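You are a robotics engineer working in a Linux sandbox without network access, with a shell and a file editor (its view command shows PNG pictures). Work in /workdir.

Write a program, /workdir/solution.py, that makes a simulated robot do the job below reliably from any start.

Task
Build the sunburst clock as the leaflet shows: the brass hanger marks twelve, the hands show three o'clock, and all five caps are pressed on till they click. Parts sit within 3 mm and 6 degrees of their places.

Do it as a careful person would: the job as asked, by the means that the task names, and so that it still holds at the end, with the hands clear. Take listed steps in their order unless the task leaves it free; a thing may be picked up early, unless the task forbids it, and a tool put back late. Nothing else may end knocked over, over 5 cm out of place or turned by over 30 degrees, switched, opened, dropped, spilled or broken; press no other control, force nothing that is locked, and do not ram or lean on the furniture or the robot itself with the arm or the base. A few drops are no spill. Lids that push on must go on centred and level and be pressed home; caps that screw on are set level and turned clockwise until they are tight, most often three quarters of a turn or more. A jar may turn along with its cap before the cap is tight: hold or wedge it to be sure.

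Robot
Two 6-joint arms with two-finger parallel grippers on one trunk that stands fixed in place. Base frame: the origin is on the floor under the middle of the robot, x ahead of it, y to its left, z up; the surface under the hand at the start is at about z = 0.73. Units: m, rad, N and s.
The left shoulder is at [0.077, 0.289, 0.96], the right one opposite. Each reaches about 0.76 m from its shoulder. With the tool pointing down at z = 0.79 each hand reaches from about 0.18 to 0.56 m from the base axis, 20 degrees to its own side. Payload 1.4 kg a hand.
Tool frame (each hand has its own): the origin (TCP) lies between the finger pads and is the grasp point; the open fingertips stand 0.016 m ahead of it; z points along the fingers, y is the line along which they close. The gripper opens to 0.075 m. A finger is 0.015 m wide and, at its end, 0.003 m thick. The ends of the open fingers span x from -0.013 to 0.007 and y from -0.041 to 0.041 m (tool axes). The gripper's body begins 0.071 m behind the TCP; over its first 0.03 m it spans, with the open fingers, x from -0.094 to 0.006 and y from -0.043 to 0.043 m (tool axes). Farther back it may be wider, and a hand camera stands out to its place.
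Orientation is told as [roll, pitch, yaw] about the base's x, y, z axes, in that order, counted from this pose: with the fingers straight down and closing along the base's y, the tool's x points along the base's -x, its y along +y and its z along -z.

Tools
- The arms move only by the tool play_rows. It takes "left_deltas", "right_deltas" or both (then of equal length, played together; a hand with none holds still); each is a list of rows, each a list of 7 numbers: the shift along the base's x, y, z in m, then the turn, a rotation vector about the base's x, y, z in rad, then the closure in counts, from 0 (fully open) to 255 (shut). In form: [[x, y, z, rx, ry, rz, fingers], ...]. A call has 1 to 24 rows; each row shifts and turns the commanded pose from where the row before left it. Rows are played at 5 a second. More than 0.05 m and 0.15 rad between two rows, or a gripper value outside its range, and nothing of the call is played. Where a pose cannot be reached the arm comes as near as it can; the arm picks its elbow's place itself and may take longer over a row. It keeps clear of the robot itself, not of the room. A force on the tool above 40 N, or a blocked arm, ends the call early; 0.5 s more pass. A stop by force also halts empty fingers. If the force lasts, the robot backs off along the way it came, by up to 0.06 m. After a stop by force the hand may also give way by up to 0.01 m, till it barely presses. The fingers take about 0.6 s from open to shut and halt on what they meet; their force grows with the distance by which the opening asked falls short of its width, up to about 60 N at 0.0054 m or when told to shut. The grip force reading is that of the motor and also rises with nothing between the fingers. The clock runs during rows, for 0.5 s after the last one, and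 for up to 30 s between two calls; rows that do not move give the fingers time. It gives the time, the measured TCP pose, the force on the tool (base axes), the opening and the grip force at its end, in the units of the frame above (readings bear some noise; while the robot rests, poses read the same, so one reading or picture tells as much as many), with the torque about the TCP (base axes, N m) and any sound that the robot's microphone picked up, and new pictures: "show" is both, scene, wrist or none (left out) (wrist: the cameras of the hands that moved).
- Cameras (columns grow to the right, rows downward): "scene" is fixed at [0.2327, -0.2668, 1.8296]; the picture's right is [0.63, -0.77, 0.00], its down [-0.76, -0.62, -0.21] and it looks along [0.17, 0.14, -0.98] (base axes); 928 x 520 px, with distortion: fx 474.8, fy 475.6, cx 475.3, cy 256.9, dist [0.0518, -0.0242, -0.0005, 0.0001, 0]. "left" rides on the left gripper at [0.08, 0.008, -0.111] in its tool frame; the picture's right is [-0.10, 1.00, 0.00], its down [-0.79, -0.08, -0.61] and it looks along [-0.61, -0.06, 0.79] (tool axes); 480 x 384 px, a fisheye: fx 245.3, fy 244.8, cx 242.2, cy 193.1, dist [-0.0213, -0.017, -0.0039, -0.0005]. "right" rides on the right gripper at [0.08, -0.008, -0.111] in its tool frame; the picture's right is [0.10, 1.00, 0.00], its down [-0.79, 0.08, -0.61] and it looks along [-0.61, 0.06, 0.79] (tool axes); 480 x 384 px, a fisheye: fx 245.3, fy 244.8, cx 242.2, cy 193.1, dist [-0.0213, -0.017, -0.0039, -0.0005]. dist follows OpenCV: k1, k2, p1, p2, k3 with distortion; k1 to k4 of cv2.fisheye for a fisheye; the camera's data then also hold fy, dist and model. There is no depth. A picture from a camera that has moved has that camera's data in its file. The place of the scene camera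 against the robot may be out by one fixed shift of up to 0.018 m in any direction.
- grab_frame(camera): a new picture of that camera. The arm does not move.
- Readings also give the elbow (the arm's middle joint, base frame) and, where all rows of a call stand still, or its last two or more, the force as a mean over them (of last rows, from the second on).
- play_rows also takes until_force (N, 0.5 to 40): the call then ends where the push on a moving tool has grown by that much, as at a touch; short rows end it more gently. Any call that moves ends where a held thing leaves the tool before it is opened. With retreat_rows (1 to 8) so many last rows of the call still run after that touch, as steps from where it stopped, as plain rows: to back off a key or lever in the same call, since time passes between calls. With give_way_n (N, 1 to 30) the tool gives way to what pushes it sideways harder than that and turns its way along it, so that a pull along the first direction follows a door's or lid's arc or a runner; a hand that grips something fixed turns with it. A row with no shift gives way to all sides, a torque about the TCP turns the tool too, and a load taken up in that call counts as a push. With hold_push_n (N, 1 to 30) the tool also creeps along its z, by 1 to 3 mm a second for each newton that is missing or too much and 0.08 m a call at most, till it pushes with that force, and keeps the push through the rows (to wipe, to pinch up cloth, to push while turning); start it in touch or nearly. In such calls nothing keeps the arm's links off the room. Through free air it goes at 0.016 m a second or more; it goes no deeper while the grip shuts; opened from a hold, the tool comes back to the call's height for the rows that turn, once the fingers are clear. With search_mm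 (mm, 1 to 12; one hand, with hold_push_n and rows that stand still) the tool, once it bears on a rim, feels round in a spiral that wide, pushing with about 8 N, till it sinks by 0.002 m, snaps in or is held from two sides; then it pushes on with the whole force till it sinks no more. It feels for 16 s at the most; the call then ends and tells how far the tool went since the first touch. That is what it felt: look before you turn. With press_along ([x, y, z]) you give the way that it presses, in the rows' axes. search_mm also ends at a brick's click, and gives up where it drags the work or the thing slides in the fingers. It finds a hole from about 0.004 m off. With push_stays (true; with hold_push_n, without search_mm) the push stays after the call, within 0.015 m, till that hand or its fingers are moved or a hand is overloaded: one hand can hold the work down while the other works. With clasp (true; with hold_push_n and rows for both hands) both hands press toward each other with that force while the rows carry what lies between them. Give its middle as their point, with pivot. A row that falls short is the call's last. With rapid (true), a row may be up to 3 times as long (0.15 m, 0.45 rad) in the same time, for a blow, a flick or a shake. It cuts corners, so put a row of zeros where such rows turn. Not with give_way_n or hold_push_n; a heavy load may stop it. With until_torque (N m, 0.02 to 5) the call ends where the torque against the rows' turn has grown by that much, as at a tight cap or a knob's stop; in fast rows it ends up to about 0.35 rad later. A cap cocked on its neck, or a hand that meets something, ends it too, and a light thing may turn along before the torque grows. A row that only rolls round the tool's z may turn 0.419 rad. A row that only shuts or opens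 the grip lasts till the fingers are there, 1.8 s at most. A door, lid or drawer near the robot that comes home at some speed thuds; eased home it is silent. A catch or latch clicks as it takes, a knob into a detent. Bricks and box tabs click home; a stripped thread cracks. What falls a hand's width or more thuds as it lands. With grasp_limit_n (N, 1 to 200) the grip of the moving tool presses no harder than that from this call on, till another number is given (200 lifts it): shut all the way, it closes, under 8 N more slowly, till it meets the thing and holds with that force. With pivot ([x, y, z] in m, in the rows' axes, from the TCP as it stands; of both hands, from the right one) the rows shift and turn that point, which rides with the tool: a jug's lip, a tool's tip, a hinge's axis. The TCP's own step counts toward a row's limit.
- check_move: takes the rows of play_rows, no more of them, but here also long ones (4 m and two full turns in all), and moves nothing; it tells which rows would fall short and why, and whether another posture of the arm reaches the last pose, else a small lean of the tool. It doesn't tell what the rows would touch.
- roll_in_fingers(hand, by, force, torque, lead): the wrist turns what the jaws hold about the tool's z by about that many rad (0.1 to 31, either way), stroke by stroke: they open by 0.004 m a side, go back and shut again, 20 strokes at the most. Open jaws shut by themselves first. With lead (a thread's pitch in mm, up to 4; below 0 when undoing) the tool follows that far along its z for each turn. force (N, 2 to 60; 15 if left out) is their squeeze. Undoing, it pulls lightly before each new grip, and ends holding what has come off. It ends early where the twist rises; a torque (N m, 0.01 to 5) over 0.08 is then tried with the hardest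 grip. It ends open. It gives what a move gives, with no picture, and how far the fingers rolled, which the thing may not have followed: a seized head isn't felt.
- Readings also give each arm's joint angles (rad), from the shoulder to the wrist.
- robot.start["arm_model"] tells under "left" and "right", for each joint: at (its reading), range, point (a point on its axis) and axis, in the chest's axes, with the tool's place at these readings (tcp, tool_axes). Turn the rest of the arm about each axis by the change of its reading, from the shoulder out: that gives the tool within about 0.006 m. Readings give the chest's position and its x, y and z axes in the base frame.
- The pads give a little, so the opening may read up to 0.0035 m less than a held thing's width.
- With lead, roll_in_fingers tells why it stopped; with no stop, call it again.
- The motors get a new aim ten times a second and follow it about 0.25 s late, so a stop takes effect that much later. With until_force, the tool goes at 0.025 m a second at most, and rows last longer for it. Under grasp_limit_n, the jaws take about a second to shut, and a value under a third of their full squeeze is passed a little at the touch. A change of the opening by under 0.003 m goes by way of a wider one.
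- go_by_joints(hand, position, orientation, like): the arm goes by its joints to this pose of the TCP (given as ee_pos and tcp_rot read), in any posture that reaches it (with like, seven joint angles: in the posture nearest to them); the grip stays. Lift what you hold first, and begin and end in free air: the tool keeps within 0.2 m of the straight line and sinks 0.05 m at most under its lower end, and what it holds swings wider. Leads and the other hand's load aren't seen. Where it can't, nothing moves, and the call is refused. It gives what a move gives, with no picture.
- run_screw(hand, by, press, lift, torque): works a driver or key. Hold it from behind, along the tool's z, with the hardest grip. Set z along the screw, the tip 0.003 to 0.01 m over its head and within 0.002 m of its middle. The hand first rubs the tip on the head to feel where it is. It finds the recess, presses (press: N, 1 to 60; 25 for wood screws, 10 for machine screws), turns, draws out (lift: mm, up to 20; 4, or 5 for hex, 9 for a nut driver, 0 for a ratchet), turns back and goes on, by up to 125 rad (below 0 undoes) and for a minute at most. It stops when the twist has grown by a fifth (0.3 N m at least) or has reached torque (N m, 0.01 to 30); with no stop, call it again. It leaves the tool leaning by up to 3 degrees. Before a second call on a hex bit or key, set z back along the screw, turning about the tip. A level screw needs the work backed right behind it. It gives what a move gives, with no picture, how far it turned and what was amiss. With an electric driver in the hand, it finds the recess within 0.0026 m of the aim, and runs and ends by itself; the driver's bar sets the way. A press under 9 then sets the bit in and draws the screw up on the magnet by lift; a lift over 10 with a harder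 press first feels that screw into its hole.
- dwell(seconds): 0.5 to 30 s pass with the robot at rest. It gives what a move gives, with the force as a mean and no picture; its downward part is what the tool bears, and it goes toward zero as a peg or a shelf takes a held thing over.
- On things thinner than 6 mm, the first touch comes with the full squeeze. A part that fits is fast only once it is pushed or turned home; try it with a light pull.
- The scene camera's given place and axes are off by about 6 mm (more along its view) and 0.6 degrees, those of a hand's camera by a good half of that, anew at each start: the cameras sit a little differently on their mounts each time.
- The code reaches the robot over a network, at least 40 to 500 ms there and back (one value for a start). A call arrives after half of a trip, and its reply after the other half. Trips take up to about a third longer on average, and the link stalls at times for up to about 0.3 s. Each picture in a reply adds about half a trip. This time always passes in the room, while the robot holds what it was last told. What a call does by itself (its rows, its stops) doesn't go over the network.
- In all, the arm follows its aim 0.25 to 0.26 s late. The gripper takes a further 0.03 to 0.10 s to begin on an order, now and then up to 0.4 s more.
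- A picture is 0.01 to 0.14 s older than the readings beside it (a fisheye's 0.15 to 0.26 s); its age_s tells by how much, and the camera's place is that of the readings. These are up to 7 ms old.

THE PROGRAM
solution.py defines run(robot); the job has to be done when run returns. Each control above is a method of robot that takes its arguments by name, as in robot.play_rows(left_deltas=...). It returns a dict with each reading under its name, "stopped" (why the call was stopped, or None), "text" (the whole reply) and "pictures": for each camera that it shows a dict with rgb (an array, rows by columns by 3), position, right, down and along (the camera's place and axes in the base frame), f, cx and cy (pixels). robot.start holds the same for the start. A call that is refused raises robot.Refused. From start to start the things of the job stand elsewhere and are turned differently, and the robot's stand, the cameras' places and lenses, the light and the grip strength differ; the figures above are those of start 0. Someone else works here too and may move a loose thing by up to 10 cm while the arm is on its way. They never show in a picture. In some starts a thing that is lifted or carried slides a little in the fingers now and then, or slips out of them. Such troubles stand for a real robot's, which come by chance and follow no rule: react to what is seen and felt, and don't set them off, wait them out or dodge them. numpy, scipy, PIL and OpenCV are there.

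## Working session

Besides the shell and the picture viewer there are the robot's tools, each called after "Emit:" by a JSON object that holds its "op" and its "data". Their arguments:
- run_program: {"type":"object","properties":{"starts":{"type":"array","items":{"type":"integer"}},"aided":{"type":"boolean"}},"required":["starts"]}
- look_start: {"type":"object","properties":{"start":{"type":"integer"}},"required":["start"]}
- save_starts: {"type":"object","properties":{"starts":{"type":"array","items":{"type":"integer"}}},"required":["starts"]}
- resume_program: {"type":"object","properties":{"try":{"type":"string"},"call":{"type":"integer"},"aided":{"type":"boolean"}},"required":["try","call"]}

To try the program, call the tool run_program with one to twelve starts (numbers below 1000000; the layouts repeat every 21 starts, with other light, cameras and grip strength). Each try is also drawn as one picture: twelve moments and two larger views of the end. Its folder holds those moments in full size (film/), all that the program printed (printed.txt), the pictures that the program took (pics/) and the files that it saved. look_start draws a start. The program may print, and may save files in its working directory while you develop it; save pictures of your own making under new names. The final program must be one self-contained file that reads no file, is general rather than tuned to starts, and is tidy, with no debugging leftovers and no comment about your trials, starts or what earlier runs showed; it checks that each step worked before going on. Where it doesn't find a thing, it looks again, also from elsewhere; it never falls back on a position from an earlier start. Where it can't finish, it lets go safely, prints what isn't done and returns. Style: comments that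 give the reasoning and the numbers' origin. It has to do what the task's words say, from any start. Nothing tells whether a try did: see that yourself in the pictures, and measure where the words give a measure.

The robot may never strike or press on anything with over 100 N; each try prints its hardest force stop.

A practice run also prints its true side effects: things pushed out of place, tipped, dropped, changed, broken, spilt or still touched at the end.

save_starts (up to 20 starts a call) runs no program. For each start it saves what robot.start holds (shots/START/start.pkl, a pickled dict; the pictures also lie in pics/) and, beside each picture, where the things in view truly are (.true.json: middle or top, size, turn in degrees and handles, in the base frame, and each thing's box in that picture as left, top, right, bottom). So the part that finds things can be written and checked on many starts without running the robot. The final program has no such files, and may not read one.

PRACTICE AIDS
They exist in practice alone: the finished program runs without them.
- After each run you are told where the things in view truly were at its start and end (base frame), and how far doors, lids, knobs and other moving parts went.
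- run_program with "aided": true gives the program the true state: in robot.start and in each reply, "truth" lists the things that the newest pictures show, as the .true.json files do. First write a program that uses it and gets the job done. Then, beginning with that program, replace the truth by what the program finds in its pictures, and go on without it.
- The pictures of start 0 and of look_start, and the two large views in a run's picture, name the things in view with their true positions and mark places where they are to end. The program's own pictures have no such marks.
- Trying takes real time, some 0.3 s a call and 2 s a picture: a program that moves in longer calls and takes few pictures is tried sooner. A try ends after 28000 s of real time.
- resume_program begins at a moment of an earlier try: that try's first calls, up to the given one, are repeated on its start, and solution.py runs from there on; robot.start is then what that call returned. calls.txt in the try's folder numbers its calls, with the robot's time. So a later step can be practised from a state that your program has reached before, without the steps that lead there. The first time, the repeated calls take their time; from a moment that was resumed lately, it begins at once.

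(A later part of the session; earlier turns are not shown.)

Emit:
{"op": "run_program", "data": {"starts": [1,3,6,8,13], "aided": true}}

```text
start 1: the program ran to its end; ended at 313 s after 166 calls; force stops 0; side effects: none; picture: runs/026_start1/film.png
truly, at the start (base frame, m): padauk clock wedge middle [0.3, -0.105, 0.74], turned 85.0 degrees; maple clock wedge middle [0.32, -0.53, 0.745], turned -171.0 degrees; walnut clock wedge middle [0.363, 0.021, 0.746], turned -88.0 degrees; padauk clock wedge middle [0.696, -0.496, 0.737], turned 27.0 degrees; maple clock wedge middle [0.528, 0.242, 0.742], turned 66.0 degrees; walnut clock wedge middle [0.377, -0.368, 0.746], turned 0.0 degrees; padauk clock wedge middle [0.415, 0.244, 0.742], turned -71.0 degrees; maple clock wedge middle [0.503, -0.599, 0.744], turned 35.0 degrees; walnut clock wedge middle [0.508, 0.036, 0.746], turned -57.0 degrees; padauk clock wedge middle [0.377, -0.452, 0.746], turned 180.0 degrees; maple clock wedge middle [0.692, 0.127, 0.737], turned -34.0 degrees; walnut clock wedge middle [0.661, -0.362, 0.737], turned -86.0 degrees; clock rosette middle [0.647, -0.279, 0.74], turned 2.0 degrees; short hour hand middle [0.565, -0.418, 0.75], turned -90.0 degrees; long minute hand middle [0.597, -0.518, 0.75], turned -90.0 degrees; brass clock cap middle [0.612, 0.201, 0.745], turned -155.0 degrees
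truly, at the end (base frame, m): padauk clock wedge middle [0.3, -0.105, 0.74], turned 85.0 degrees; maple clock wedge middle [0.299, -0.662, 0.737], turned 60.0 degrees; walnut clock wedge middle [0.363, 0.021, 0.746], turned -88.0 degrees; padauk clock wedge middle [0.696, -0.496, 0.737], turned 27.0 degrees; maple clock wedge middle [0.528, 0.242, 0.742], turned 66.0 degrees; walnut clock wedge middle [0.498, -0.373, 0.746], turned -120.0 degrees; padauk clock wedge middle [0.415, 0.244, 0.742], turned -71.0 degrees; maple clock wedge middle [0.503, -0.599, 0.744], turned 35.0 degrees; walnut clock wedge middle [0.508, 0.036, 0.746], turned -57.0 degrees; padauk clock wedge middle [0.377, -0.452, 0.746], turned 180.0 degrees; walnut clock wedge middle [0.661, -0.362, 0.737], turned -86.0 degrees; short hour hand middle [0.565, -0.418, 0.75], turned -90.0 degrees; long minute hand middle [0.597, -0.518, 0.75], turned -90.0 degrees; brass clock cap middle [0.412, -0.043, 0.745], turned -153.0 degrees; brass clock cap middle [0.303, 0.027, 0.736], turned -70.0 degrees; brass clock cap middle [0.402, 0.093, 0.745], turned 1.0 degrees
righted walnut wedge 2 203.3
righted maple wedge 2 312.5
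cpu 16

start 3: the program ran to its end; ended at 293 s after 132 calls; force stops 0; side effects: none; picture: runs/026_start3/film.png
truly, at the start (base frame, m): padauk clock wedge middle [0.289, -0.23, 0.742], turned 25.0 degrees; maple clock wedge middle [0.277, -0.373, 0.737], turned 87.0 degrees; walnut clock wedge middle [0.305, -0.015, 0.743], turned -21.0 degrees; padauk clock wedge middle [0.501, -0.416, 0.746], turned -87.0 degrees; maple clock wedge middle [0.544, 0.092, 0.746], turned -63.0 degrees; walnut clock wedge middle [0.394, -0.65, 0.737], turned -153.0 degrees; padauk clock wedge middle [0.286, 0.096, 0.737], turned 96.0 degrees; maple clock wedge middle [0.483, -0.536, 0.746], turned 180.0 degrees; walnut clock wedge middle [0.451, 0.089, 0.746], turned -73.0 degrees; padauk clock wedge middle [0.381, -0.397, 0.746], turned -116.0 degrees; maple clock wedge middle [0.433, 0.227, 0.741], turned -180.0 degrees; walnut clock wedge middle [0.53, -0.615, 0.737], turned -16.0 degrees; clock rosette middle [0.655, -0.302, 0.735], turned -68.0 degrees; short hour hand middle [0.565, -0.418, 0.75], turned -90.0 degrees; long minute hand middle [0.597, -0.518, 0.75], turned -90.0 degrees; brass clock cap middle [0.407, -0.039, 0.745], turned 124.0 degrees
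truly, at the end (base frame, m): padauk clock wedge middle [0.289, -0.23, 0.742], turned 25.0 degrees; maple clock wedge middle [0.277, -0.373, 0.737], turned 87.0 degrees; walnut clock wedge middle [0.305, -0.015, 0.743], turned -21.0 degrees; padauk clock wedge middle [0.501, -0.416, 0.746], turned -87.0 degrees; maple clock wedge middle [0.544, 0.092, 0.746], turned -63.0 degrees; walnut clock wedge middle [0.353, -0.636, 0.737], turned -149.0 degrees; padauk clock wedge middle [0.286, 0.096, 0.737], turned 96.0 degrees; maple clock wedge middle [0.428, -0.456, 0.746], turned -120.0 degrees; walnut clock wedge middle [0.451, 0.089, 0.746], turned -73.0 degrees; padauk clock wedge middle [0.381, -0.397, 0.746], turned -116.0 degrees; maple clock wedge middle [0.433, 0.227, 0.741], turned -179.0 degrees; walnut clock wedge middle [0.53, -0.615, 0.737], turned -16.0 degrees; clock rosette middle [0.655, -0.302, 0.735], turned -68.0 degrees; short hour hand middle [0.565, -0.418, 0.75], turned -90.0 degrees; long minute hand middle [0.597, -0.518, 0.75], turned -90.0 degrees; brass clock cap middle [0.407, -0.039, 0.745], turned 124.0 degrees
righted walnut wedge 2 196.2
righted maple wedge 2 292.5
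cpu 14

start 6: the program ran to its end; ended at 325 s after 170 calls; force stops 0; side effects: none; picture: runs/026_start6/film.png
truly, at the start (base frame, m): padauk clock wedge middle [0.483, -0.012, 0.746], turned 180.0 degrees; maple clock wedge middle [0.357, -0.552, 0.746], turned 102.0 degrees; walnut clock wedge middle [0.293, -0.16, 0.737], turned 124.0 degrees; padauk clock wedge middle [0.668, -0.556, 0.737], turned -106.0 degrees; maple clock wedge middle [0.652, 0.124, 0.74], turned -98.0 degrees; walnut clock wedge middle [0.297, -0.448, 0.742], turned -151.0 degrees; padauk clock wedge middle [0.377, 0.072, 0.746], turned 180.0 degrees; maple clock wedge middle [0.466, -0.472, 0.746], turned -115.0 degrees; walnut clock wedge middle [0.377, 0.156, 0.746], turned 0.0 degrees; padauk clock wedge middle [0.429, -0.657, 0.737], turned -159.0 degrees; maple clock wedge middle [0.522, 0.122, 0.746], turned 135.0 degrees; walnut clock wedge middle [0.483, -0.368, 0.746], turned 180.0 degrees; clock rosette middle [0.674, -0.194, 0.735], turned 18.0 degrees; short hour hand middle [0.565, -0.418, 0.75], turned -90.0 degrees; long minute hand middle [0.597, -0.518, 0.75], turned -90.0 degrees; brass clock cap middle [0.332, 0.237, 0.736], turned 21.0 degrees
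truly, at the end (base frame, m): padauk clock wedge middle [0.483, -0.012, 0.746], turned 180.0 degrees; maple clock wedge middle [0.356, -0.391, 0.746], turned 91.0 degrees; walnut clock wedge middle [0.293, -0.16, 0.737], turned 124.0 degrees; padauk clock wedge middle [0.668, -0.556, 0.737], turned -106.0 degrees; maple clock wedge middle [0.652, 0.124, 0.74], turned -98.0 degrees; walnut clock wedge middle [0.297, -0.652, 0.737], turned 60.0 degrees; padauk clock wedge middle [0.377, 0.072, 0.746], turned 180.0 degrees; maple clock wedge middle [0.466, -0.472, 0.746], turned -115.0 degrees; walnut clock wedge middle [0.377, 0.156, 0.746], turned 0.0 degrees; padauk clock wedge middle [0.429, -0.657, 0.737], turned -159.0 degrees; maple clock wedge middle [0.522, 0.122, 0.746], turned 135.0 degrees; walnut clock wedge middle [0.483, -0.368, 0.746], turned 180.0 degrees; clock rosette middle [0.674, -0.194, 0.735], turned 18.0 degrees; short hour hand middle [0.565, -0.418, 0.75], turned -90.0 degrees; long minute hand middle [0.597, -0.518, 0.75], turned -90.0 degrees; brass clock cap middle [0.332, 0.237, 0.736], turned 21.0 degrees
righted walnut wedge 2 196.9
righted maple wedge 2 324.4
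cpu 14

start 8: the program ran to its end; ended at 332 s after 171 calls; force stops 0; side effects: none; picture: runs/026_start8/film.png
truly, at the start (base frame, m): padauk clock wedge middle [0.679, 0.151, 0.737], turned -65.0 degrees; maple clock wedge middle [0.331, -0.573, 0.746], turned 98.0 degrees; walnut clock wedge middle [0.274, -0.086, 0.737], turned -74.0 degrees; padauk clock wedge middle [0.418, -0.487, 0.746], turned 79.0 degrees; maple clock wedge middle [0.649, 0.037, 0.742], turned -133.0 degrees; walnut clock wedge middle [0.294, -0.468, 0.742], turned -36.0 degrees; padauk clock wedge middle [0.377, 0.072, 0.746], turned 180.0 degrees; maple clock wedge middle [0.499, -0.62, 0.737], turned 1.0 degrees; walnut clock wedge middle [0.336, 0.236, 0.742], turned -65.0 degrees; padauk clock wedge middle [0.263, -0.356, 0.737], turned -62.0 degrees; maple clock wedge middle [0.488, 0.014, 0.746], turned -57.0 degrees; walnut clock wedge middle [0.483, -0.368, 0.746], turned 180.0 degrees; clock rosette middle [0.67, -0.583, 0.735], turned -39.0 degrees; short hour hand middle [0.565, -0.418, 0.75], turned -90.0 degrees; long minute hand middle [0.597, -0.518, 0.75], turned -90.0 degrees; brass clock cap middle [0.303, 0.037, 0.736], turned -93.0 degrees
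truly, at the end (base frame, m): padauk clock wedge middle [0.679, 0.151, 0.737], turned -65.0 degrees; maple clock wedge middle [0.372, -0.412, 0.746], turned 91.0 degrees; walnut clock wedge middle [0.274, -0.086, 0.737], turned -74.0 degrees; padauk clock wedge middle [0.418, -0.487, 0.746], turned 79.0 degrees; maple clock wedge middle [0.649, 0.037, 0.742], turned -133.0 degrees; walnut clock wedge middle [0.294, -0.468, 0.742], turned -36.0 degrees; padauk clock wedge middle [0.377, 0.072, 0.746], turned 180.0 degrees; maple clock wedge middle [0.499, -0.62, 0.737], turned 1.0 degrees; walnut clock wedge middle [0.336, 0.236, 0.742], turned -65.0 degrees; padauk clock wedge middle [0.263, -0.356, 0.737], turned -62.0 degrees; maple clock wedge middle [0.488, 0.014, 0.746], turned -57.0 degrees; walnut clock wedge middle [0.49, -0.409, 0.746], turned 91.0 degrees; clock rosette middle [0.67, -0.583, 0.735], turned -39.0 degrees; short hour hand middle [0.565, -0.418, 0.75], turned -90.0 degrees; long minute hand middle [0.597, -0.518, 0.75], turned -90.0 degrees; brass clock cap middle [0.303, 0.037, 0.736], turned -93.0 degrees
righted walnut wedge 2 208.3
righted maple wedge 2 332.1
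cpu 16

start 13: the program ran to its end; ended at 363 s after 169 calls; force stops 0; side effects: none; picture: runs/026_start13/film.png
truly, at the start (base frame, m): padauk clock wedge middle [0.483, -0.012, 0.746], turned 180.0 degrees; maple clock wedge middle [0.326, -0.588, 0.747], turned -93.0 degrees; walnut clock wedge middle [0.377, -0.012, 0.746], turned 0.0 degrees; padauk clock wedge middle [0.482, -0.433, 0.746], turned 125.0 degrees; maple clock wedge middle [0.483, 0.156, 0.746], turned 180.0 degrees; walnut clock wedge middle [0.377, -0.368, 0.746], turned 0.0 degrees; padauk clock wedge middle [0.377, 0.221, 0.743], turned -179.0 degrees; maple clock wedge middle [0.481, -0.582, 0.746], turned -129.0 degrees; walnut clock wedge middle [0.284, 0.173, 0.737], turned -86.0 degrees; padauk clock wedge middle [0.301, -0.274, 0.737], turned 96.0 degrees; maple clock wedge middle [0.676, 0.153, 0.737], turned 172.0 degrees; walnut clock wedge middle [0.348, -0.446, 0.746], turned -13.0 degrees; clock rosette middle [0.674, -0.398, 0.735], turned -87.0 degrees; short hour hand middle [0.565, -0.418, 0.75], turned -90.0 degrees; long minute hand middle [0.597, -0.518, 0.75], turned -90.0 degrees; brass clock cap middle [0.653, -0.163, 0.736], turned -24.0 degrees
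truly, at the end (base frame, m): padauk clock wedge middle [0.483, -0.012, 0.746], turned 180.0 degrees; maple clock wedge middle [0.298, -0.658, 0.737], turned 61.0 degrees; walnut clock wedge middle [0.377, -0.012, 0.746], turned 0.0 degrees; padauk clock wedge middle [0.482, -0.433, 0.746], turned 124.0 degrees; maple clock wedge middle [0.483, 0.156, 0.746], turned 180.0 degrees; walnut clock wedge middle [0.427, -0.477, 0.746], turned -120.0 degrees; padauk clock wedge middle [0.377, 0.221, 0.743], turned -179.0 degrees; maple clock wedge middle [0.481, -0.582, 0.746], turned -129.0 degrees; walnut clock wedge middle [0.284, 0.173, 0.737], turned -86.0 degrees; padauk clock wedge middle [0.301, -0.274, 0.737], turned 96.0 degrees; maple clock wedge middle [0.676, 0.153, 0.737], turned 172.0 degrees; walnut clock wedge middle [0.348, -0.446, 0.746], turned -13.0 degrees; clock rosette middle [0.674, -0.398, 0.735], turned -87.0 degrees; short hour hand middle [0.565, -0.418, 0.75], turned -90.0 degrees; long minute hand middle [0.597, -0.518, 0.75], turned -90.0 degrees; brass clock cap middle [0.653, -0.163, 0.736], turned -24.0 degrees
righted walnut wedge 2 231.2
righted maple wedge 2 362.0
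cpu 15
```

```bash
cd /workdir; cat exp/final.sh; cat exp/build.sh; wc -l src/*.py; ls runs | tail -30; grep -h "hole" runs/026_*/log.txt | head -60
```

```text
#!/bin/bash
# builds the clean solution.py
cd /workdir; cat src/[0-9]*.py | grep -v '#DBG$' > solution.py; python3 -c "import ast;ast.parse(open('solution.py').read())"; grep -n "trace(\|snap(\|DBG" solution.py; wc -l solution.py
#!/bin/bash
# build.sh [extra files]: concatenates src and the extras into solution.py
cd /workdir; cat src/[0-9]*.py "$@" > solution.py; python3 -c "import ast;ast.parse(open('solution.py').read())"
    87 src/10_geometry.py
    57 src/20_kinematics.py
    93 src/30_shapes.py
   119 src/35_models.py
   126 src/40_vision.py
   160 src/45_calibration.py
   398 src/50_world.py
   193 src/60_arm.py
   194 src/70_grasps.py
   730 src/80_job.py
  2157 total
023_start9
024_start210
024_start211
024_start212
024_start213
024_start214
024_start215
024_start216
024_start217
024_start218
024_start219
024_start220
024_start221
025_start222
025_start223
025_start224
025_start225
025_start226
025_start227
025_start228
025_start229
025_start230
025_start231
025_start232
025_start233
026_start1
026_start13
026_start3
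026_start6
026_start8
46|75    hole 1.59
46|75    hole 1.58
46|75    hole 1.28
46|75    hole 1.26
46|75    hole 1.78
46|75    hole 1.21
46|75    hole 0.66
46|75    hole 1.07
46|75    hole 2.24
46|75    hole 0.25
46|75    hole 0.78
46|75    hole 0.7
46|75    hole 0.36
46|75    hole 0.28
51|92    hole 10
69|129    hole 10
86|159    hole 9.68
90|171    hole 13.26
107|203    hole 0.69
111|213    hole 10
126|235    hole 10
144|271    hole 13.77
147|276    hole 9.73
166|312    hole 0.91
46|87    hole 1.55
46|87    hole 2.47
46|87    hole 2.25
46|87    hole 1.45
46|87    hole 1.63
46|87    hole 1.44
46|87    hole 1.82
46|87    hole 1.91
46|87    hole 1.45
46|87    hole 1.13
46|87    hole 1.02
46|87    hole 0.43
51|104    hole 10
68|140    hole 10
86|181    hole 16.19
89|186    hole 9.17
109|231    hole 0.33
113|242    hole 10
129|276    hole 10
149|320    hole 16.53
152|326    hole 12.16
169|362    hole 0.8
46|88    hole 1.39
46|88    hole 1.5
46|88    hole 2.21
46|88    hole 3.44
46|88    hole 1.03
46|88    hole 1.62
46|88    hole 1.84
46|88    hole 2.15
46|88    hole 1.78
46|88    hole 2.21
46|88    hole 0.76
46|88    hole 1.19
46|88    hole 0.29
51|107    hole 10
```

```bash
cd /workdir; cat src/80_job.py | head -520
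```

```text
# ---------------------------------------------------------------- the job

# Places to look from, about each shoulder: azimuth towards the other arm, radius, height over the table, lean, roll, tilt.
SURVEY = {"right": [(22, 0.36, 0.19, 12, 0, 0), (25, 0.40, 0.17, 12, 60, 0), (42, 0.44, 0.17, 15, 80, 0), (40, 0.27, 0.17, 0, 25, 0),
                    (5, 0.24, 0.17, -5, 0, 0), (-30, 0.24, 0.17, -5, 0, 0), (-62, 0.26, 0.17, 0, -25, 0), (-62, 0.45, 0.17, 15, -70, 0),
                    (-42, 0.49, 0.16, 22, -60, 0), (-20, 0.50, 0.15, 25, -50, 0), (-12, 0.50, 0.15, 25, 50, 0),
                    (8, 0.50, 0.15, 25, 60, 0), (25, 0.44, 0.13, 10, -50, 15)],
          "left": [(40, 0.38, 0.19, 15, 0, 0), (50, 0.42, 0.17, 15, 45, 0), (52, 0.46, 0.15, 20, -30, -12), (30, 0.50, 0.15, 25, -50, 0),
                   (18, 0.50, 0.15, 25, 55, 0), (-5, 0.47, 0.17, 20, 55, 0), (-5, 0.27, 0.17, 0, 0, 0), (30, 0.24, 0.17, -5, 0, 0)]}
PARKED = (-35, 0.28, 0.2, 0, 0, 0)
# A wedge that slides between fingers told to shut is shot away. Stopped at this share of its width, they move it 2 cm at most.
WEDGE_CLOSURE = 0.77

# A part's place on the clock; `pin` is how far its pin or the arbor reaches above its underside there.
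Goal = namedtuple("Goal", "name pose pin")


def leaflet_steps(clock):
    """The kinds in the leaflet's order, each with its places."""
    def on_pins(hours, seat, top):
        return [Goal(f"at {hour or 12}", clock @ hour_frame(hour) @ shift(PIN_CIRCLE, 0, seat), top - seat) for hour in hours]

    def on_arbor(hour, seat):
        return [Goal("on the arbor", clock @ hour_frame(hour) @ shift(z=seat * MM), ARBOR_TOP - seat * MM)]

    return [(PADAUK, on_pins((0, 3, 6, 9), FLOOR, TALL_PIN)), (MAPLE, on_pins((1, 4, 7, 10), FLOOR, SHORT_PIN)),
            (WALNUT, on_pins((2, 5, 8, 11), FLOOR, SHORT_PIN)), (CAP, on_pins((0, 3, 6, 9), DIAL, TALL_PIN)),
            (ROSETTE, on_arbor(0, 35.3)), (HOUR_HAND, on_arbor(3, 45.2)), (MINUTE_HAND, on_arbor(0, 54.2)), (CAP, on_arbor(0, 63.5))]


def is_over(part, goal):
    """A picture tells a place to some 3 mm. A wedge's turn on its pin is set right by its neighbours; a hand's is not."""
    step = difference(part.pose, goal.pose)
    return norm(step[:2]) < 4.5 * MM and (part.kind.is_round or abs(step[5]) < (4 if part.kind in HANDS else 9) * DEG)


def perched_on(seat):
    """Beside its hole a short pin holds a wedge up, with its point on the floor."""
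    return seat @ shift(z=SHORT_PIN - FLOOR) @ ry(-np.arcsin((SHORT_PIN - FLOOR) / (PIN_CIRCLE - WEDGE_TIP)))


def about_shoulder(arm, azimuth, radius, height, lean, roll, tilt):
    inward = DEG if arm.side == "right" else -DEG
    return shift(*arm.chain.root[:2]) @ rz(azimuth * inward) @ shift(radius, 0, TABLE + height) \
        @ ry(-lean * DEG) @ rx(tilt * inward) @ rz(roll * inward) @ DOWN


class Load:
    """A part in the fingers: its pose in the tool's frame as it was gripped, and as it was last seen."""

    def __init__(self, part, in_hand, width, fine):
        self.part, self.kind, self.width, self.opening = part, part.kind, width, width + 8 * MM
        self.gripped = self.in_hand = in_hand
        self.is_to_be_tipped = fine and part.kind is not part.kind.upright

    def tool_for(self, pose):
        return pose @ inverse(self.in_hand)

    def put_down(self):
        """How it comes to lie with its middle at the origin: its pose as it is let go, and its kind and pose once at rest."""
        kind, pose, turn, clearance = self.kind, shift(*-self.kind.middle), 0, 2 * MM
        if self.is_to_be_tipped:
            pose = tipped(kind, self.in_hand)
            corners, crown = apply(pose, kind.corners), pose[:3, :3] @ kind.crown
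            if kind.upright is CAP:
                # Tipped by over 70 degrees a cap falls the rest of a quarter turn by itself.
                kind, turn = CAP if crown[2] > 0.7 else LYING_CAP, np.arctan2(crown[1], crown[0])
                pose = shift(*-corners[:, :2].mean(0), -corners[:, 2].min()) @ pose
            else:
                # From 8 degrees past the upright a wedge topples over its point, and through the open fingers.
                kind, turn, clearance, self.opening = kind.upright, heading(pose), 9 * MM, FULL_WIDTH
                point = apply(rz(turn), np.r_[WEDGE_TIP - PIN_CIRCLE - kind.middle[0], 0, 0])
                pose = shift(*point - corners[corners[:, 2].argmin()]) @ pose
        # If the part has rolled in the fingers, one of them may reach below it.
        return shift(z=max(0, clearance - lowest_point(self.tool_for(pose), self.opening))) @ pose, kind, rz(turn) @ shift(*-kind.middle)


Plan = namedtuple("Plan", "cost part arm grasp width opening fine direct risk")


class Builder:
    """Surveys the table and then fits part after part. The right arm fits, since the base stands before it;
    a part that it can't take in a grasp that suits the clock is first laid out afresh by either arm."""

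    def __init__(self, robot):
        self.arms = [Arm(robot, "right"), Arm(robot, "left")]
        self.fitter, self.active = self.arms[0], None
        self.world = self.load = None
        self.tables = {kind: grasp_table(kind) for upright in KINDS for kind in upright.postures}
        self.last_place, self.chance = np.zeros(3), np.random.default_rng(0)

    # ------------------------------------------------------------ looking

    def survey(self):
        """Calibrates each arm on the board and the base, and maps the table from the same pictures."""
        board, views = None, []
        for arm in self.arms:
            arm.regain_command()
        for arm, other in (self.arms, self.arms[::-1]):
            other.follow(np.linspace(other.q, other.joints(about_shoulder(other, *PARKED)), 30), speed=0.2)
            own = []
            for place in SURVEY[arm.side]:
                arm.follow(np.linspace(arm.q, arm.chain.joints(about_shoulder(arm, *place)), 30), speed=0.2)
                own.append(arm.photograph())
            calibration = arm.calibration
            calibration.learn_mount(own)
            board = rough_calibration(calibration, own, board)
            self.world = self.world or World(board)
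            for _ in range(2):
                calibration.covariance = calibration.basis @ calibration.basis.T
                fits = [calibration.learn(view, self.world.landmarks, board, [(self.world.landmarks, board)]) for view in own]
            trace("calibrated", arm.side, calibration.errors[3:9] / DEG, np.array([fit.support if fit else 0 for fit in fits]))  #DBG
            arm.white = self.world.white(own)
            for view in own:
                view.white = arm.white
            views += own
            self.active = arm
        self.world.learn_surroundings(views)
        self.world.search(views, 0.35)

    def look(self, arm, resting_at=None):
        """Takes a picture, places the arm by the board and the base in it, and measures how the load sits in the fingers."""
        view, world, load = arm.photograph(), self.world, self.load
        held = [(load.kind.shape, arm.pose @ load.in_hand)] if load else []
        scene = view, world.landmarks, world.board, world.blockers(arm.pose[:3, 3]) + world.blockers(world.board[:3, 3]) + held
        fit = arm.calibration.learn(*scene) or arm.calibration.learn(*scene)
        before = arm.pose  #DBG
        arm.correction = view.pose @ inverse(arm.calibration.tool(view.q) @ arm.calibration.mount)
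        trace("    look", fit and round(fit.support, 2), fit and fit.count, difference(arm.correction @ before, before) * SC)  #DBG
        known = len(world.parts)
        world.forget_moved(view, held)
        if resting_at is not None:
            load.gripped = inverse(arm.pose) @ shift(z=resting_at - (arm.pose @ load.gripped)[2, 3]) @ arm.pose @ load.gripped
        if load:
            self.measure_load(arm, view)
        elif len(world.parts) < known:
            world.search([view], 0.55)
        return view

    def measure_load(self, arm, view):
        load, tool = self.load, arm.pose
        axes = np.kron(np.eye(2), tool[:3, :3])

        def fit_from(in_hand, scale, height=np.inf):
            # The pads fix a part across their faces far better than along them.
            prior = axes @ spread(np.array([1.5, 0.7, 1]) * MM * scale, np.array([1.2, 2.5, 1.5]) * DEG * scale) @ axes.T
            prior -= np.outer(prior[2], prior[2]) / (prior[2, 2] + height ** 2)
            return fit_edges(view, load.kind.shape, tool @ in_hand, prior, self.world.blockers(tool[:3, 3]))

        # A part's size in the picture tells its distance to 2 mm only; its height is known better from where it lay.
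        fits = [fit_from(load.gripped, 1, 0.1 * MM)]
        # A cap mirrors what lies under it: its edges are faint, and they don't tell its tilt.
        if fits[0].support < (0.35 if load.kind.upright is CAP else 0.6):
            # The part has slid, or turned until its sides lie on the pads.
            upward = inverse(load.gripped)[:3, :3].T[:, 2]
            starts = [load.in_hand, load.gripped]
            starts += [TIP @ nudge(np.eye(4), np.r_[0, 0, 0, upward * turn * DEG]) @ inverse(TIP) @ load.gripped
                       for turn in (-24, -12, 12, 24) if not load.kind.is_round and load.kind.upright is not CAP]
            fits += [fit_from(start, 2) for start in starts]
        # A freer fit gains up to 0.1 from shadows alone, and more by hiding edges behind other parts.
        fit = max(fits, key=lambda fit: fit.support * min((fit.count + 1) / (fits[0].count + 1), 1) + 0.11 * (fit is fits[0]))
        trace("    load", fits[0].support, fit.support, fit.count, difference(inverse(tool) @ fit.pose, load.gripped) * SC)  #DBG
        snap(view, "load", [(load.kind.shape, fit.pose, ()), (self.world.landmarks, self.world.board, self.world.blockers(tool[:3, 3]) + [(load.kind.shape, fit.pose)])], fit.pose[:3, 3])  #DBG
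        if fit.support > 0.35:
            load.in_hand = inverse(tool) @ fit.pose
            if fit is not fits[0]:
                load.gripped = load.in_hand

    def find(self, kind, most=None):
        """Looks for a missing part from so many places at the most, first from where its last place is best seen."""
        # Chance varies the places, so that a second search sees things in another light.
        places = [(arm, about_shoulder(arm, *place + self.chance.uniform(-1, 1, 6) * (5, 0, 0.015, 0, 12, 0)))
                  for arm in self.arms for place in SURVEY[arm.side]]

        def remoteness(item):
            camera = item[1] @ item[0].calibration.mount
            return norm(hit_level(camera[:3, 3], camera[:3, 2] - 0.4 * camera[:3, 1], BOARD_TOP) - self.last_place)

        places.sort(key=remoteness)
        views, missing = [], self.world.missing(kind)
        for arm, place in (places[:3] + sorted(places[3:], key=lambda item: item[0] is not places[2][0]))[:most]:
            self.travel(arm, place)
            views.append(self.look(arm))
            self.world.search(views[-1:], 0.55)
            if self.world.missing(kind) < missing:
                return
        self.world.search(views, 0.35, everywhere=most is None)

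    def find_again(self, kind, view):
        """A part has slipped or has been moved; unknown, it could get in the way."""
        missing = self.world.missing(kind)
        self.world.search([view], 0.55)
        if self.world.missing(kind) == missing > 0:
            self.find(kind, 3)

    def loose(self, kind):
        return [part for part in self.world.parts if part.kind.upright is kind and not part.fitted]

    # ------------------------------------------------------------ going from place to place

    def travel(self, arm, target):
        """Up, across and down, no higher than needed: a part that slips then has no long way to fall."""
        if self.active is not arm:
            self.park(self.active)
            self.active, arm.command = arm, None  # a stop of one arm also resets the other's command
        arm.regain_command()
        arm.forget_place()
        obstacles, start = Obstacles(self.world.heights()), arm.pose
        carried = apply(self.load.in_hand, self.load.kind.tops[::4] * (1, 1, 0)) if self.load else TIP[None, :3, 3]
        for z in TABLE + np.arange(0.03, 0.25, 0.008):
            ends = np.array([arm.raised(start, z), arm.raised(target, z)])
            even = np.linspace(*arm.joints(ends), 60)
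            poses = arm.calibration.tool(even)
            swing = arm.joints(shift(z=np.linspace(*ends[:, 2, 3], 60) - poses[:, 2, 3]) @ poses)
            swing += np.maximum(even[:, 2].min() - swing[:, 2:3], 0) * DRAW_IN
            poses = arm.calibration.tool(swing)
            points = apply(poses, carried)
            spare = (points[..., 2] - obstacles.far[cells(points)]).min() - (7 * MM if self.load else 0)
            # In motion the arm may hang 1 cm below its path, and a load may droop in the fingers.
            if min(obstacles.room(poses, arm.width, obstacles.far).min(), spare) > 0.011:
                break
        paths = [arm.line(start, ends[0]), swing, arm.line(ends[1], target)]
        arm.follow(*[path for path in paths if abs(path[-1] - path[0]).max() > 0.003], speed=0.13 if self.load else 0.18)
        # The soft arm comes to rest within about a centimetre.
        if norm(arm.miss(arm.calibration.tool(paths[-1][-1]))) > 25 * MM:
            arm.command = None
            raise Trouble(f"the {arm.side} arm didn't arrive")

    def park(self, arm):
        self.travel(arm, about_shoulder(arm, *PARKED))

    def rise(self, arm, by):
        arm.move(arm.raised(arm.pose, arm.pose[2, 3] + by))

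    # ------------------------------------------------------------ choosing

    def near(self, part):
        return [arm for arm in self.arms if norm(part.middle[:2] - arm.chain.root[:2]) < 0.8]

    def fit_costs(self, kind, goals, in_hand, width, obstacles):
        """For each way of holding a part, the costs of its goals, and of each pose that looks the same there.
        A wedge may be let go up to 9 mm above its seat, and an inlay comes in from at least 8 mm further out."""
        places = [shift(x * MM, 0, 9 * MM * (kind in WEDGES)) for x in ((0, 8) if kind in INLAYS else (0,))]
        return np.stack([np.max([place_costs(self.fitter, turned(kind, goal.pose) @ place, in_hand, width, obstacles, goal.pin + 6 * MM, 1.5)
                                 for place in places], 0) for goal in goals], 1)

    def grasp_values(self, kind, goals):
        """What remains to be paid after each grasp of a kind, if the part goes on at once."""
        table = self.tables[kind]
        values = np.where(table.fine, 0.0, np.inf)
        if kind is kind.upright and goals:
            obstacles = Obstacles(self.world.heights([part for part in self.world.parts if not part.fitted]))
            values[table.fine] = self.fit_costs(kind, goals, inverse(table.pose[table.fine]), table.width[table.fine], obstacles).min((1, 2))
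< truncated lines 256-281 >
...    self.find(kind)
        if not self.loose(kind):
            raise Trouble(f"no loose {kind.name} is to be seen")
        for part, (n, goal) in product(self.loose(kind), enumerate(goals)):
            if part.kind is kind and is_over(part, goal) and self.is_down(part, goal):
                trace("DONE", kind.name, goal.name, difference(part.pose, goal.pose) * SC)  #DBG
                part.fitted, part.pose = True, shift(*goal.pose[:3, 3]) @ rz(heading(part.pose))
                return goals.pop(n)
        # A part that has gone astray on the clock comes first, and one that was seen poorly comes last.
        astray = [part for part in self.loose(kind) if self.world.on_base(part)]
        plan = min((self.plan(part, goals) for part in astray or self.loose(kind)),
                   key=lambda plan: min(plan.cost, 30) + 6 * max(0, 0.5 - plan.part.quality))
        if plan.risk > 6 and self.set_free(plan):
            return
        if np.isinf(plan.cost):
            self.last_place = plan.part.middle
            self.world.forget(plan.part)
            self.find(kind, 3)
            raise Trouble(f"the {kind.name} is out of reach")
        if self.pick(plan) and not (plan.direct and self.fit(goals)):
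            self.lay_out(plan.arm, goals)
            plan.part.tried = [(plan.arm, plan.grasp)] * bool(plan.direct)

    def set_free(self, plan):
        """A part that no safe grasp fits is either hemmed in by a neighbour, which is moved, or is shoved to a better place."""
        part = plan.part
        for other in self.world.parts:
            if other is not part and not other.fitted and other.kind not in HANDS and other.moves < 2 \
                    and norm(other.middle - part.middle) < 0.17 and self.plan(part, [], [other]).risk < 5:
                clearing = self.plan(other, [])
                if clearing.risk < 5:
                    if self.pick(clearing):
                        self.lay_out(clearing.arm, [], part)
                    return True
        is_delicate = part.kind in HANDS or self.world.on_base(part)
        return (not is_delicate or np.isinf(plan.risk)) and self.shove(part, plan.risk)

    # ------------------------------------------------------------ handling

    def confirm(self, arm, part):
        """Looks at a part from just above it. True if it lies about as it was thought to."""
        world, known = self.world, list(self.world.parts)
        view = self.look(arm)
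        seen = world.relocate(part, view)
        step = difference(seen.pose, part.pose)
        trace("   seen", seen.kind.name, seen.quality, step * SC)  #DBG
        snap(view, "seen", [(seen.kind.shape, seen.pose, ())], part.middle)  #DBG
        self.last_place = part.middle
        # On bare ground a part that isn't there scores about 0.2; the base is full of edges.
        least = 0.38 if world.on_base(part) else 0.3
        if seen.quality < least or part not in world.parts or world.clash(seen, part):
            world.forget(part)
            if not any(other.kind is part.kind and other not in known for other in world.parts):
                self.find_again(part.kind.upright, view)
            return False
        same = seen.kind is part.kind and norm(seen.middle - part.middle) < 12 * MM and norm(step[3:]) < 10 * DEG
        part.kind, part.pose, part.quality = seen.kind, seen.pose, seen.quality
        return same

    def pick(self, plan):
        arm, part = plan.arm, plan.part
        trace("PICK", part.kind.name, part.middle * 1e3, arm.side, "cost", plan.cost, "risk", plan.risk, "direct" * int(plan.direct), "fine" * int(plan.fine), "lean", 180 - slope(plan.grasp) / DEG, "turn", wrap(np.arctan2(plan.grasp[0, 1], plan.grasp[1, 1]), np.pi) / DEG, "z", lowest_point(plan.grasp, plan.width) * 1e3, "w", plan.width * 1e3, plan.opening * 1e3)  #DBG
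        part.tried.append((arm, plan.grasp))
        above = part.kind.height + 8 * MM - (plan.grasp @ TIP)[2, 3]
        if arm.width > plan.opening:
            arm.open(plan.opening)
        self.travel(arm, part.pose @ shift(z=above) @ plan.grasp)
        arm.open(plan.opening)
        if not self.confirm(arm, part):
            return False
        target, grounded = part.pose @ plan.grasp, is_grounded(plan.grasp, plan.width)
        if arm.chain.margin(arm.joints(target)) < 0.005 \
                or Obstacles(self.world.heights([part])).room(target, plan.opening) < -(4 if grounded else 2) * MM:
            trace("   no longer fits")  #DBG
            return False
        arm.settle(part.pose @ shift(z=above - 5 * MM) @ plan.grasp, 1.5 * MM, 10 * MM, 2)
        if grounded:
            # Commanded 6 mm into the ground, the soft arm rests on it with about 2 N.
            for deeper in (6 * MM, 12 * MM):
                arm.move(part.pose @ shift(z=-deeper) @ plan.grasp, 0.04)
                trace("      miss", arm.miss(target) * 1e3)  #DBG
                if arm.miss(target)[2] > -MM:
                    break
        else:
            arm.move(target, 0.04)
            arm.settle(target, 1.5 * MM, 1.2 * MM)
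        if norm(arm.miss(target)[:2]) > 6 * MM or not -3 * MM < arm.miss(target)[2] < 7 * MM:
            raise Trouble(f"the fingers didn't get down beside the {part.kind.name}")
        arm.grip(40 if part.kind is CAP else 20, WEDGE_CLOSURE * plan.width * (part.kind.upright in WEDGES))
        arm.snapped = False
        in_hand = inverse(arm.pose) @ part.pose
        in_hand[1, 3] = inverse(plan.grasp)[1, 3]
        trace("   gripped", arm.width * 1e3, arm.miss(target) * 1e3)  #DBG
        if part.kind in HANDS:
            self.world.block_bonus[part.kind] = -0.15
        if not arm.holds(plan.width):
            raise Trouble(f"the fingers missed the {part.kind.name}")
        # A cap is 14.6 mm across and 11.8 mm high, and the pads give by about 0.6 mm.
        if part.kind in (CAP, UPTURNED_CAP) and arm.width < 12.5 * MM:
            part.kind, part.pose = LYING_CAP, shift(*part.pose[:3, 3]) @ rz(np.arctan2(arm.pose[1, 1], arm.pose[0, 1]))
            raise Trouble("the cap lies on its side")
        if part.kind in HANDS:
            paint(self.world.fixed, prism(circle(13 * MM, 12), -BLOCK, 0), part.pose)
        self.world.forget(part)
        self.load = Load(part, in_hand, plan.width, plan.fine)
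        self.rise(arm, 18 * MM)
        self.look(arm)
        if not arm.holds(plan.width):
            raise Trouble(f"the {part.kind.name} was left behind")
        return True

    def release(self, arm, kind, pose):
        """Lets go of the load, which is then taken to lie at a pose."""
        part = self.load.part
        arm.move(arm.pose)
        arm.open(max(self.load.opening, arm.width + 10 * MM))
        part.kind, part.pose, part.is_home, part.tried, self.load = kind, pose, arm.snapped, [], None
        self.world.parts.append(part)
        self.rise(arm, 28 * MM)
        return part

    def lay_out(self, arm, goals, clear_of=None):
        """Puts the load down on a free, level spot from which the next grasp is easy. One that is the wrong way up is tipped."""
        load, world = self.load, self.world
        let_go, kind, at_rest = load.put_down()
        heights = world.heights()
        uneven = (heights > world.ground) | ~world.in_play | world.unexplained | (world.base_distance < 0.13) | (abs(world.board_depth) < CELL)
        room = cv2.distanceTransform((~uneven).astype(np.uint8), cv2.DIST_L2, 3) * CELL
        spots = np.dstack([MAP, world.ground])[::10, ::10][room[::10, ::10] > 0.02]
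        spots = spots[np.all([abs(norm(spots[:, :2] - one.chain.root[:2]) - 0.42) < 0.16 for one in (arm, self.fitter)], 0)]
        frames = shift(*spots.T)[:, None] @ rz(np.arange(0, 360, 30) * DEG)
        lying = frames @ at_rest
        spare = room[cells(apply(lying, kind.tops[::6]))].min(-1)
        costs = np.where(spare > 5 * MM, 0.02 / (spare + 1e-6), np.inf) + 2 * norm(spots - arm.pose[:3, 3])[:, None] \
            + 0.5 * (spots[:, 2:] < BOARD_TOP)
        if clear_of:
            costs += 5 * (norm(spots - clear_of.middle) < 0.22)[:, None]
        poses, obstacles, ok = frames @ let_go, Obstacles(heights), np.isfinite(costs)
        costs[ok] += place_costs(arm, poses[ok], load.in_hand[None], load.opening - 8 * MM, obstacles, 20 * MM, 0.3)[0]
        table, values = self.tables[kind], self.grasp_values(kind, goals)
        onward, ok = np.full(costs.shape, 10.0), np.isfinite(costs)
        useful = np.isfinite(values)
        picks = place_costs(self.fitter, lying[ok], inverse(table.pose[useful]), table.width[useful] + 6 * MM, obstacles, 15 * MM, 1.5)
        onward[ok] = (picks + (table.cost + values)[useful, None]).min(0, initial=10)
        costs += onward.min(1, keepdims=True) if kind.is_round else onward
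        if not np.isfinite(costs.min(initial=np.inf)):
            raise Trouble(f"there is no room to put down the {kind.name}")
        best = np.unravel_index(costs.argmin(), costs.shape)
        trace("LAY", kind.name, spots[best[0]] * 1e3, "cost", costs[best], "onward", onward[best], "spare", spare[best] * 1e3)  #DBG
        self.travel(arm, load.tool_for(shift(z=20 * MM) @ poses[best]))
        self.look(arm)
        arm.move(load.tool_for(poses[best]), 0.04)
        arm.settle(load.tool_for(poses[best]), 5 * MM, 1.5 * MM, 2)
        lying = shift(*-arm.miss(load.tool_for(poses[best]))[:2]) @ lying[best]
        part = self.release(arm, kind, lying)
        part.moves += kind is load.kind
        self.last_place = part.middle

    def shove(self, part, risk):
        """Slides or turns a part with the shut fingertips, to where it is safer to grip, or else nearer. False if nothing helps."""
        kind, heights = part.kind, self.world.heights([part])
        obstacles, level = Obstacles(heights), shift(*part.pose[:2, 3]) @ rz(heading(part.pose))
        underside = apply(inverse(level) @ part.pose, kind.tops[::3] * (1, 1, 0))

        shoulder = min((arm.chain.root[:2] for arm in self.arms), key=lambda root: norm(part.middle[:2] - root))
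        short = shift(*4 * MM * unit(part.middle[:2] - shoulder))  # a shove may end so much further out than planned
        options = []
        for contact, direction, poses in shoves(kind):
            frames = level @ poses
            points = apply(frames, underside)
            # It may slide on over a step that it already rests on, but not up a new one.
            free = (heights[cells(points)] < np.maximum(points[..., 2], heights[cells(points[0])].max()) + MM).all(1)
            last = np.cumprod(free).sum() - 1
            for n in range(last, 2, -4):
                pose = (resting_poses(kind, short @ frames[n], heights) or [frames[n]])[0]
                after = min(pick_costs(arm, turned(kind, pose), self.tables[kind], obstacles)[0].min(initial=15) for arm in self.near(part))
                nearer = norm(part.middle[:2] - shoulder) - norm(apply(frames[n], np.r_[kind.middle, 0])[:2] - shoulder)
                # After a shove that failed, chance has a say, so that another one is tried.
                gain = min(risk, 15) - after + 40 * nearer - 0.15 * n - 2 * len(part.tried) * self.chance.random()
                if after < min(risk, 15) - 1 or np.isinf(risk) and nearer > 2 * MM:
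                    options.append((gain, frames[:n + 1], contact, direction))
        for gain, frames, contact, direction in sorted(options, key=lambda option: -option[0]):
            # Behind a far edge the leaning fingers come to rest on that edge, and hook it.
            for (behind, resting), arm in product(np.array([(11, 2.5), (6, 5)]) * MM, self.near(part)):
                tips = apply(frames, np.r_[contact - behind * direction, 0][None])[:, 0]
                tips[:, 2] = max(part.pose[2, 3], self.world.ground[cells(tips)].max() - MM) + max(kind.height - 11 * MM, 0)
                tools, costs = touch_poses(arm, tips[0])
                paths = shift(*(tips - tips[0]).T)[:, None] @ tools
                ends = shift(z=resting) @ paths[np.linspace(0, len(tips) - 1, len(tips) // 4 + 2).astype(int)]
                costs = costs + (effort(arm, ends, 10 * MM) + np.where(obstacles.room(ends, 0.0) > 0, 0, np.inf)).max(0)
                if np.isfinite(costs.min()):
                    trace("SHOVE", kind.name, part.middle * 1e3, arm.side, "risk", risk, "gain", gain, difference(frames[-1], frames[0])[[0, 1, 5]] * SC[[0, 1, 5]], behind * 1e3, "lean", 180 - slope(tools[costs.argmin()]) / DEG, costs.min())  #DBG
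                    self.push_along(arm, part, paths[:, costs.argmin()], frames[-1] @ inverse(frames[0]))
                    return True
        return False

    def push_along(self, arm, part, path, motion):
        before = part.pose
        part.tried.append((arm, inverse(part.pose) @ path[0]))
        arm.open(0)
        self.travel(arm, shift(z=19 * MM) @ path[0])
        if not self.confirm(arm, part):
            return
        path, before = shift(*(part.pose - before)[:2, 3]) @ path, part.pose
        arm.settle(shift(z=15 * MM) @ path[0], 2 * MM, 4 * MM, 2)
        if norm(arm.miss(path[0])[:2]) > 6 * MM or arm.miss(path[0])[2] < -30 * MM:
            raise Trouble(f"the fingers didn't get behind the {part.kind.name}")
        arm.follow(arm.line(arm.pose, path[0]), arm.joints(path), speed=0.035)
        # Where the fingers bear on the part or the table, friction holds the soft arm back.
        for pull in (1.5, 3):
            behind = arm.miss(path[-1]) * (1, 1, 0)
            trace("   behind", arm.miss(path[-1]) * 1e3)  #DBG
            if norm(behind) > 7 * MM:
                arm.move(path[-1], 0.035, pull * unit(behind))
        # The fingers back away, so as not to take the part along as they rise.
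        arm.move(arm.raised(shift(*4 * MM * unit(path[-2, :3, 3] - path[-1, :3, 3])) @ arm.pose, arm.pose[2, 3] + 25 * MM))
        part.pose = motion @ part.pose
        arm.open(50 * MM)
        self.confirm(arm, part)
        if part in self.world.parts and norm(part.pose[:2, 3] - before[:2, 3]) + 0.03 * abs(heading(inverse(before) @ part.pose)) > 0.012:
            part.tried = []

    # ------------------------------------------------------------ fitting

    def offset(self, pose):
        """The load's shift and turn from a pose, in that pose's axes."""
        return difference(inverse(pose) @ self.fitter.pose @ self.load.in_hand, np.eye(4))

    def hover(self, pose):
        """Brings the load to a pose by eye; a hole is only 0.55 mm wider than its pin all round."""
        for _ in range(3):
            self.fitter.settle(self.load.tool_for(pose), 0.5 * MM, 0.9 * MM)
            self.look(self.fitter)
            if norm(self.offset(pose)[:2]) < 0.7 * MM:
                break
        trace("   hover", self.offset(pose) * SC)  #DBG

    def fit(self, goals):
        """Sets the load on its pin and lets go. False if it is held in a way that suits no goal, or won't go on."""
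        arm, load, world = self.fitter, self.load, self.world
```

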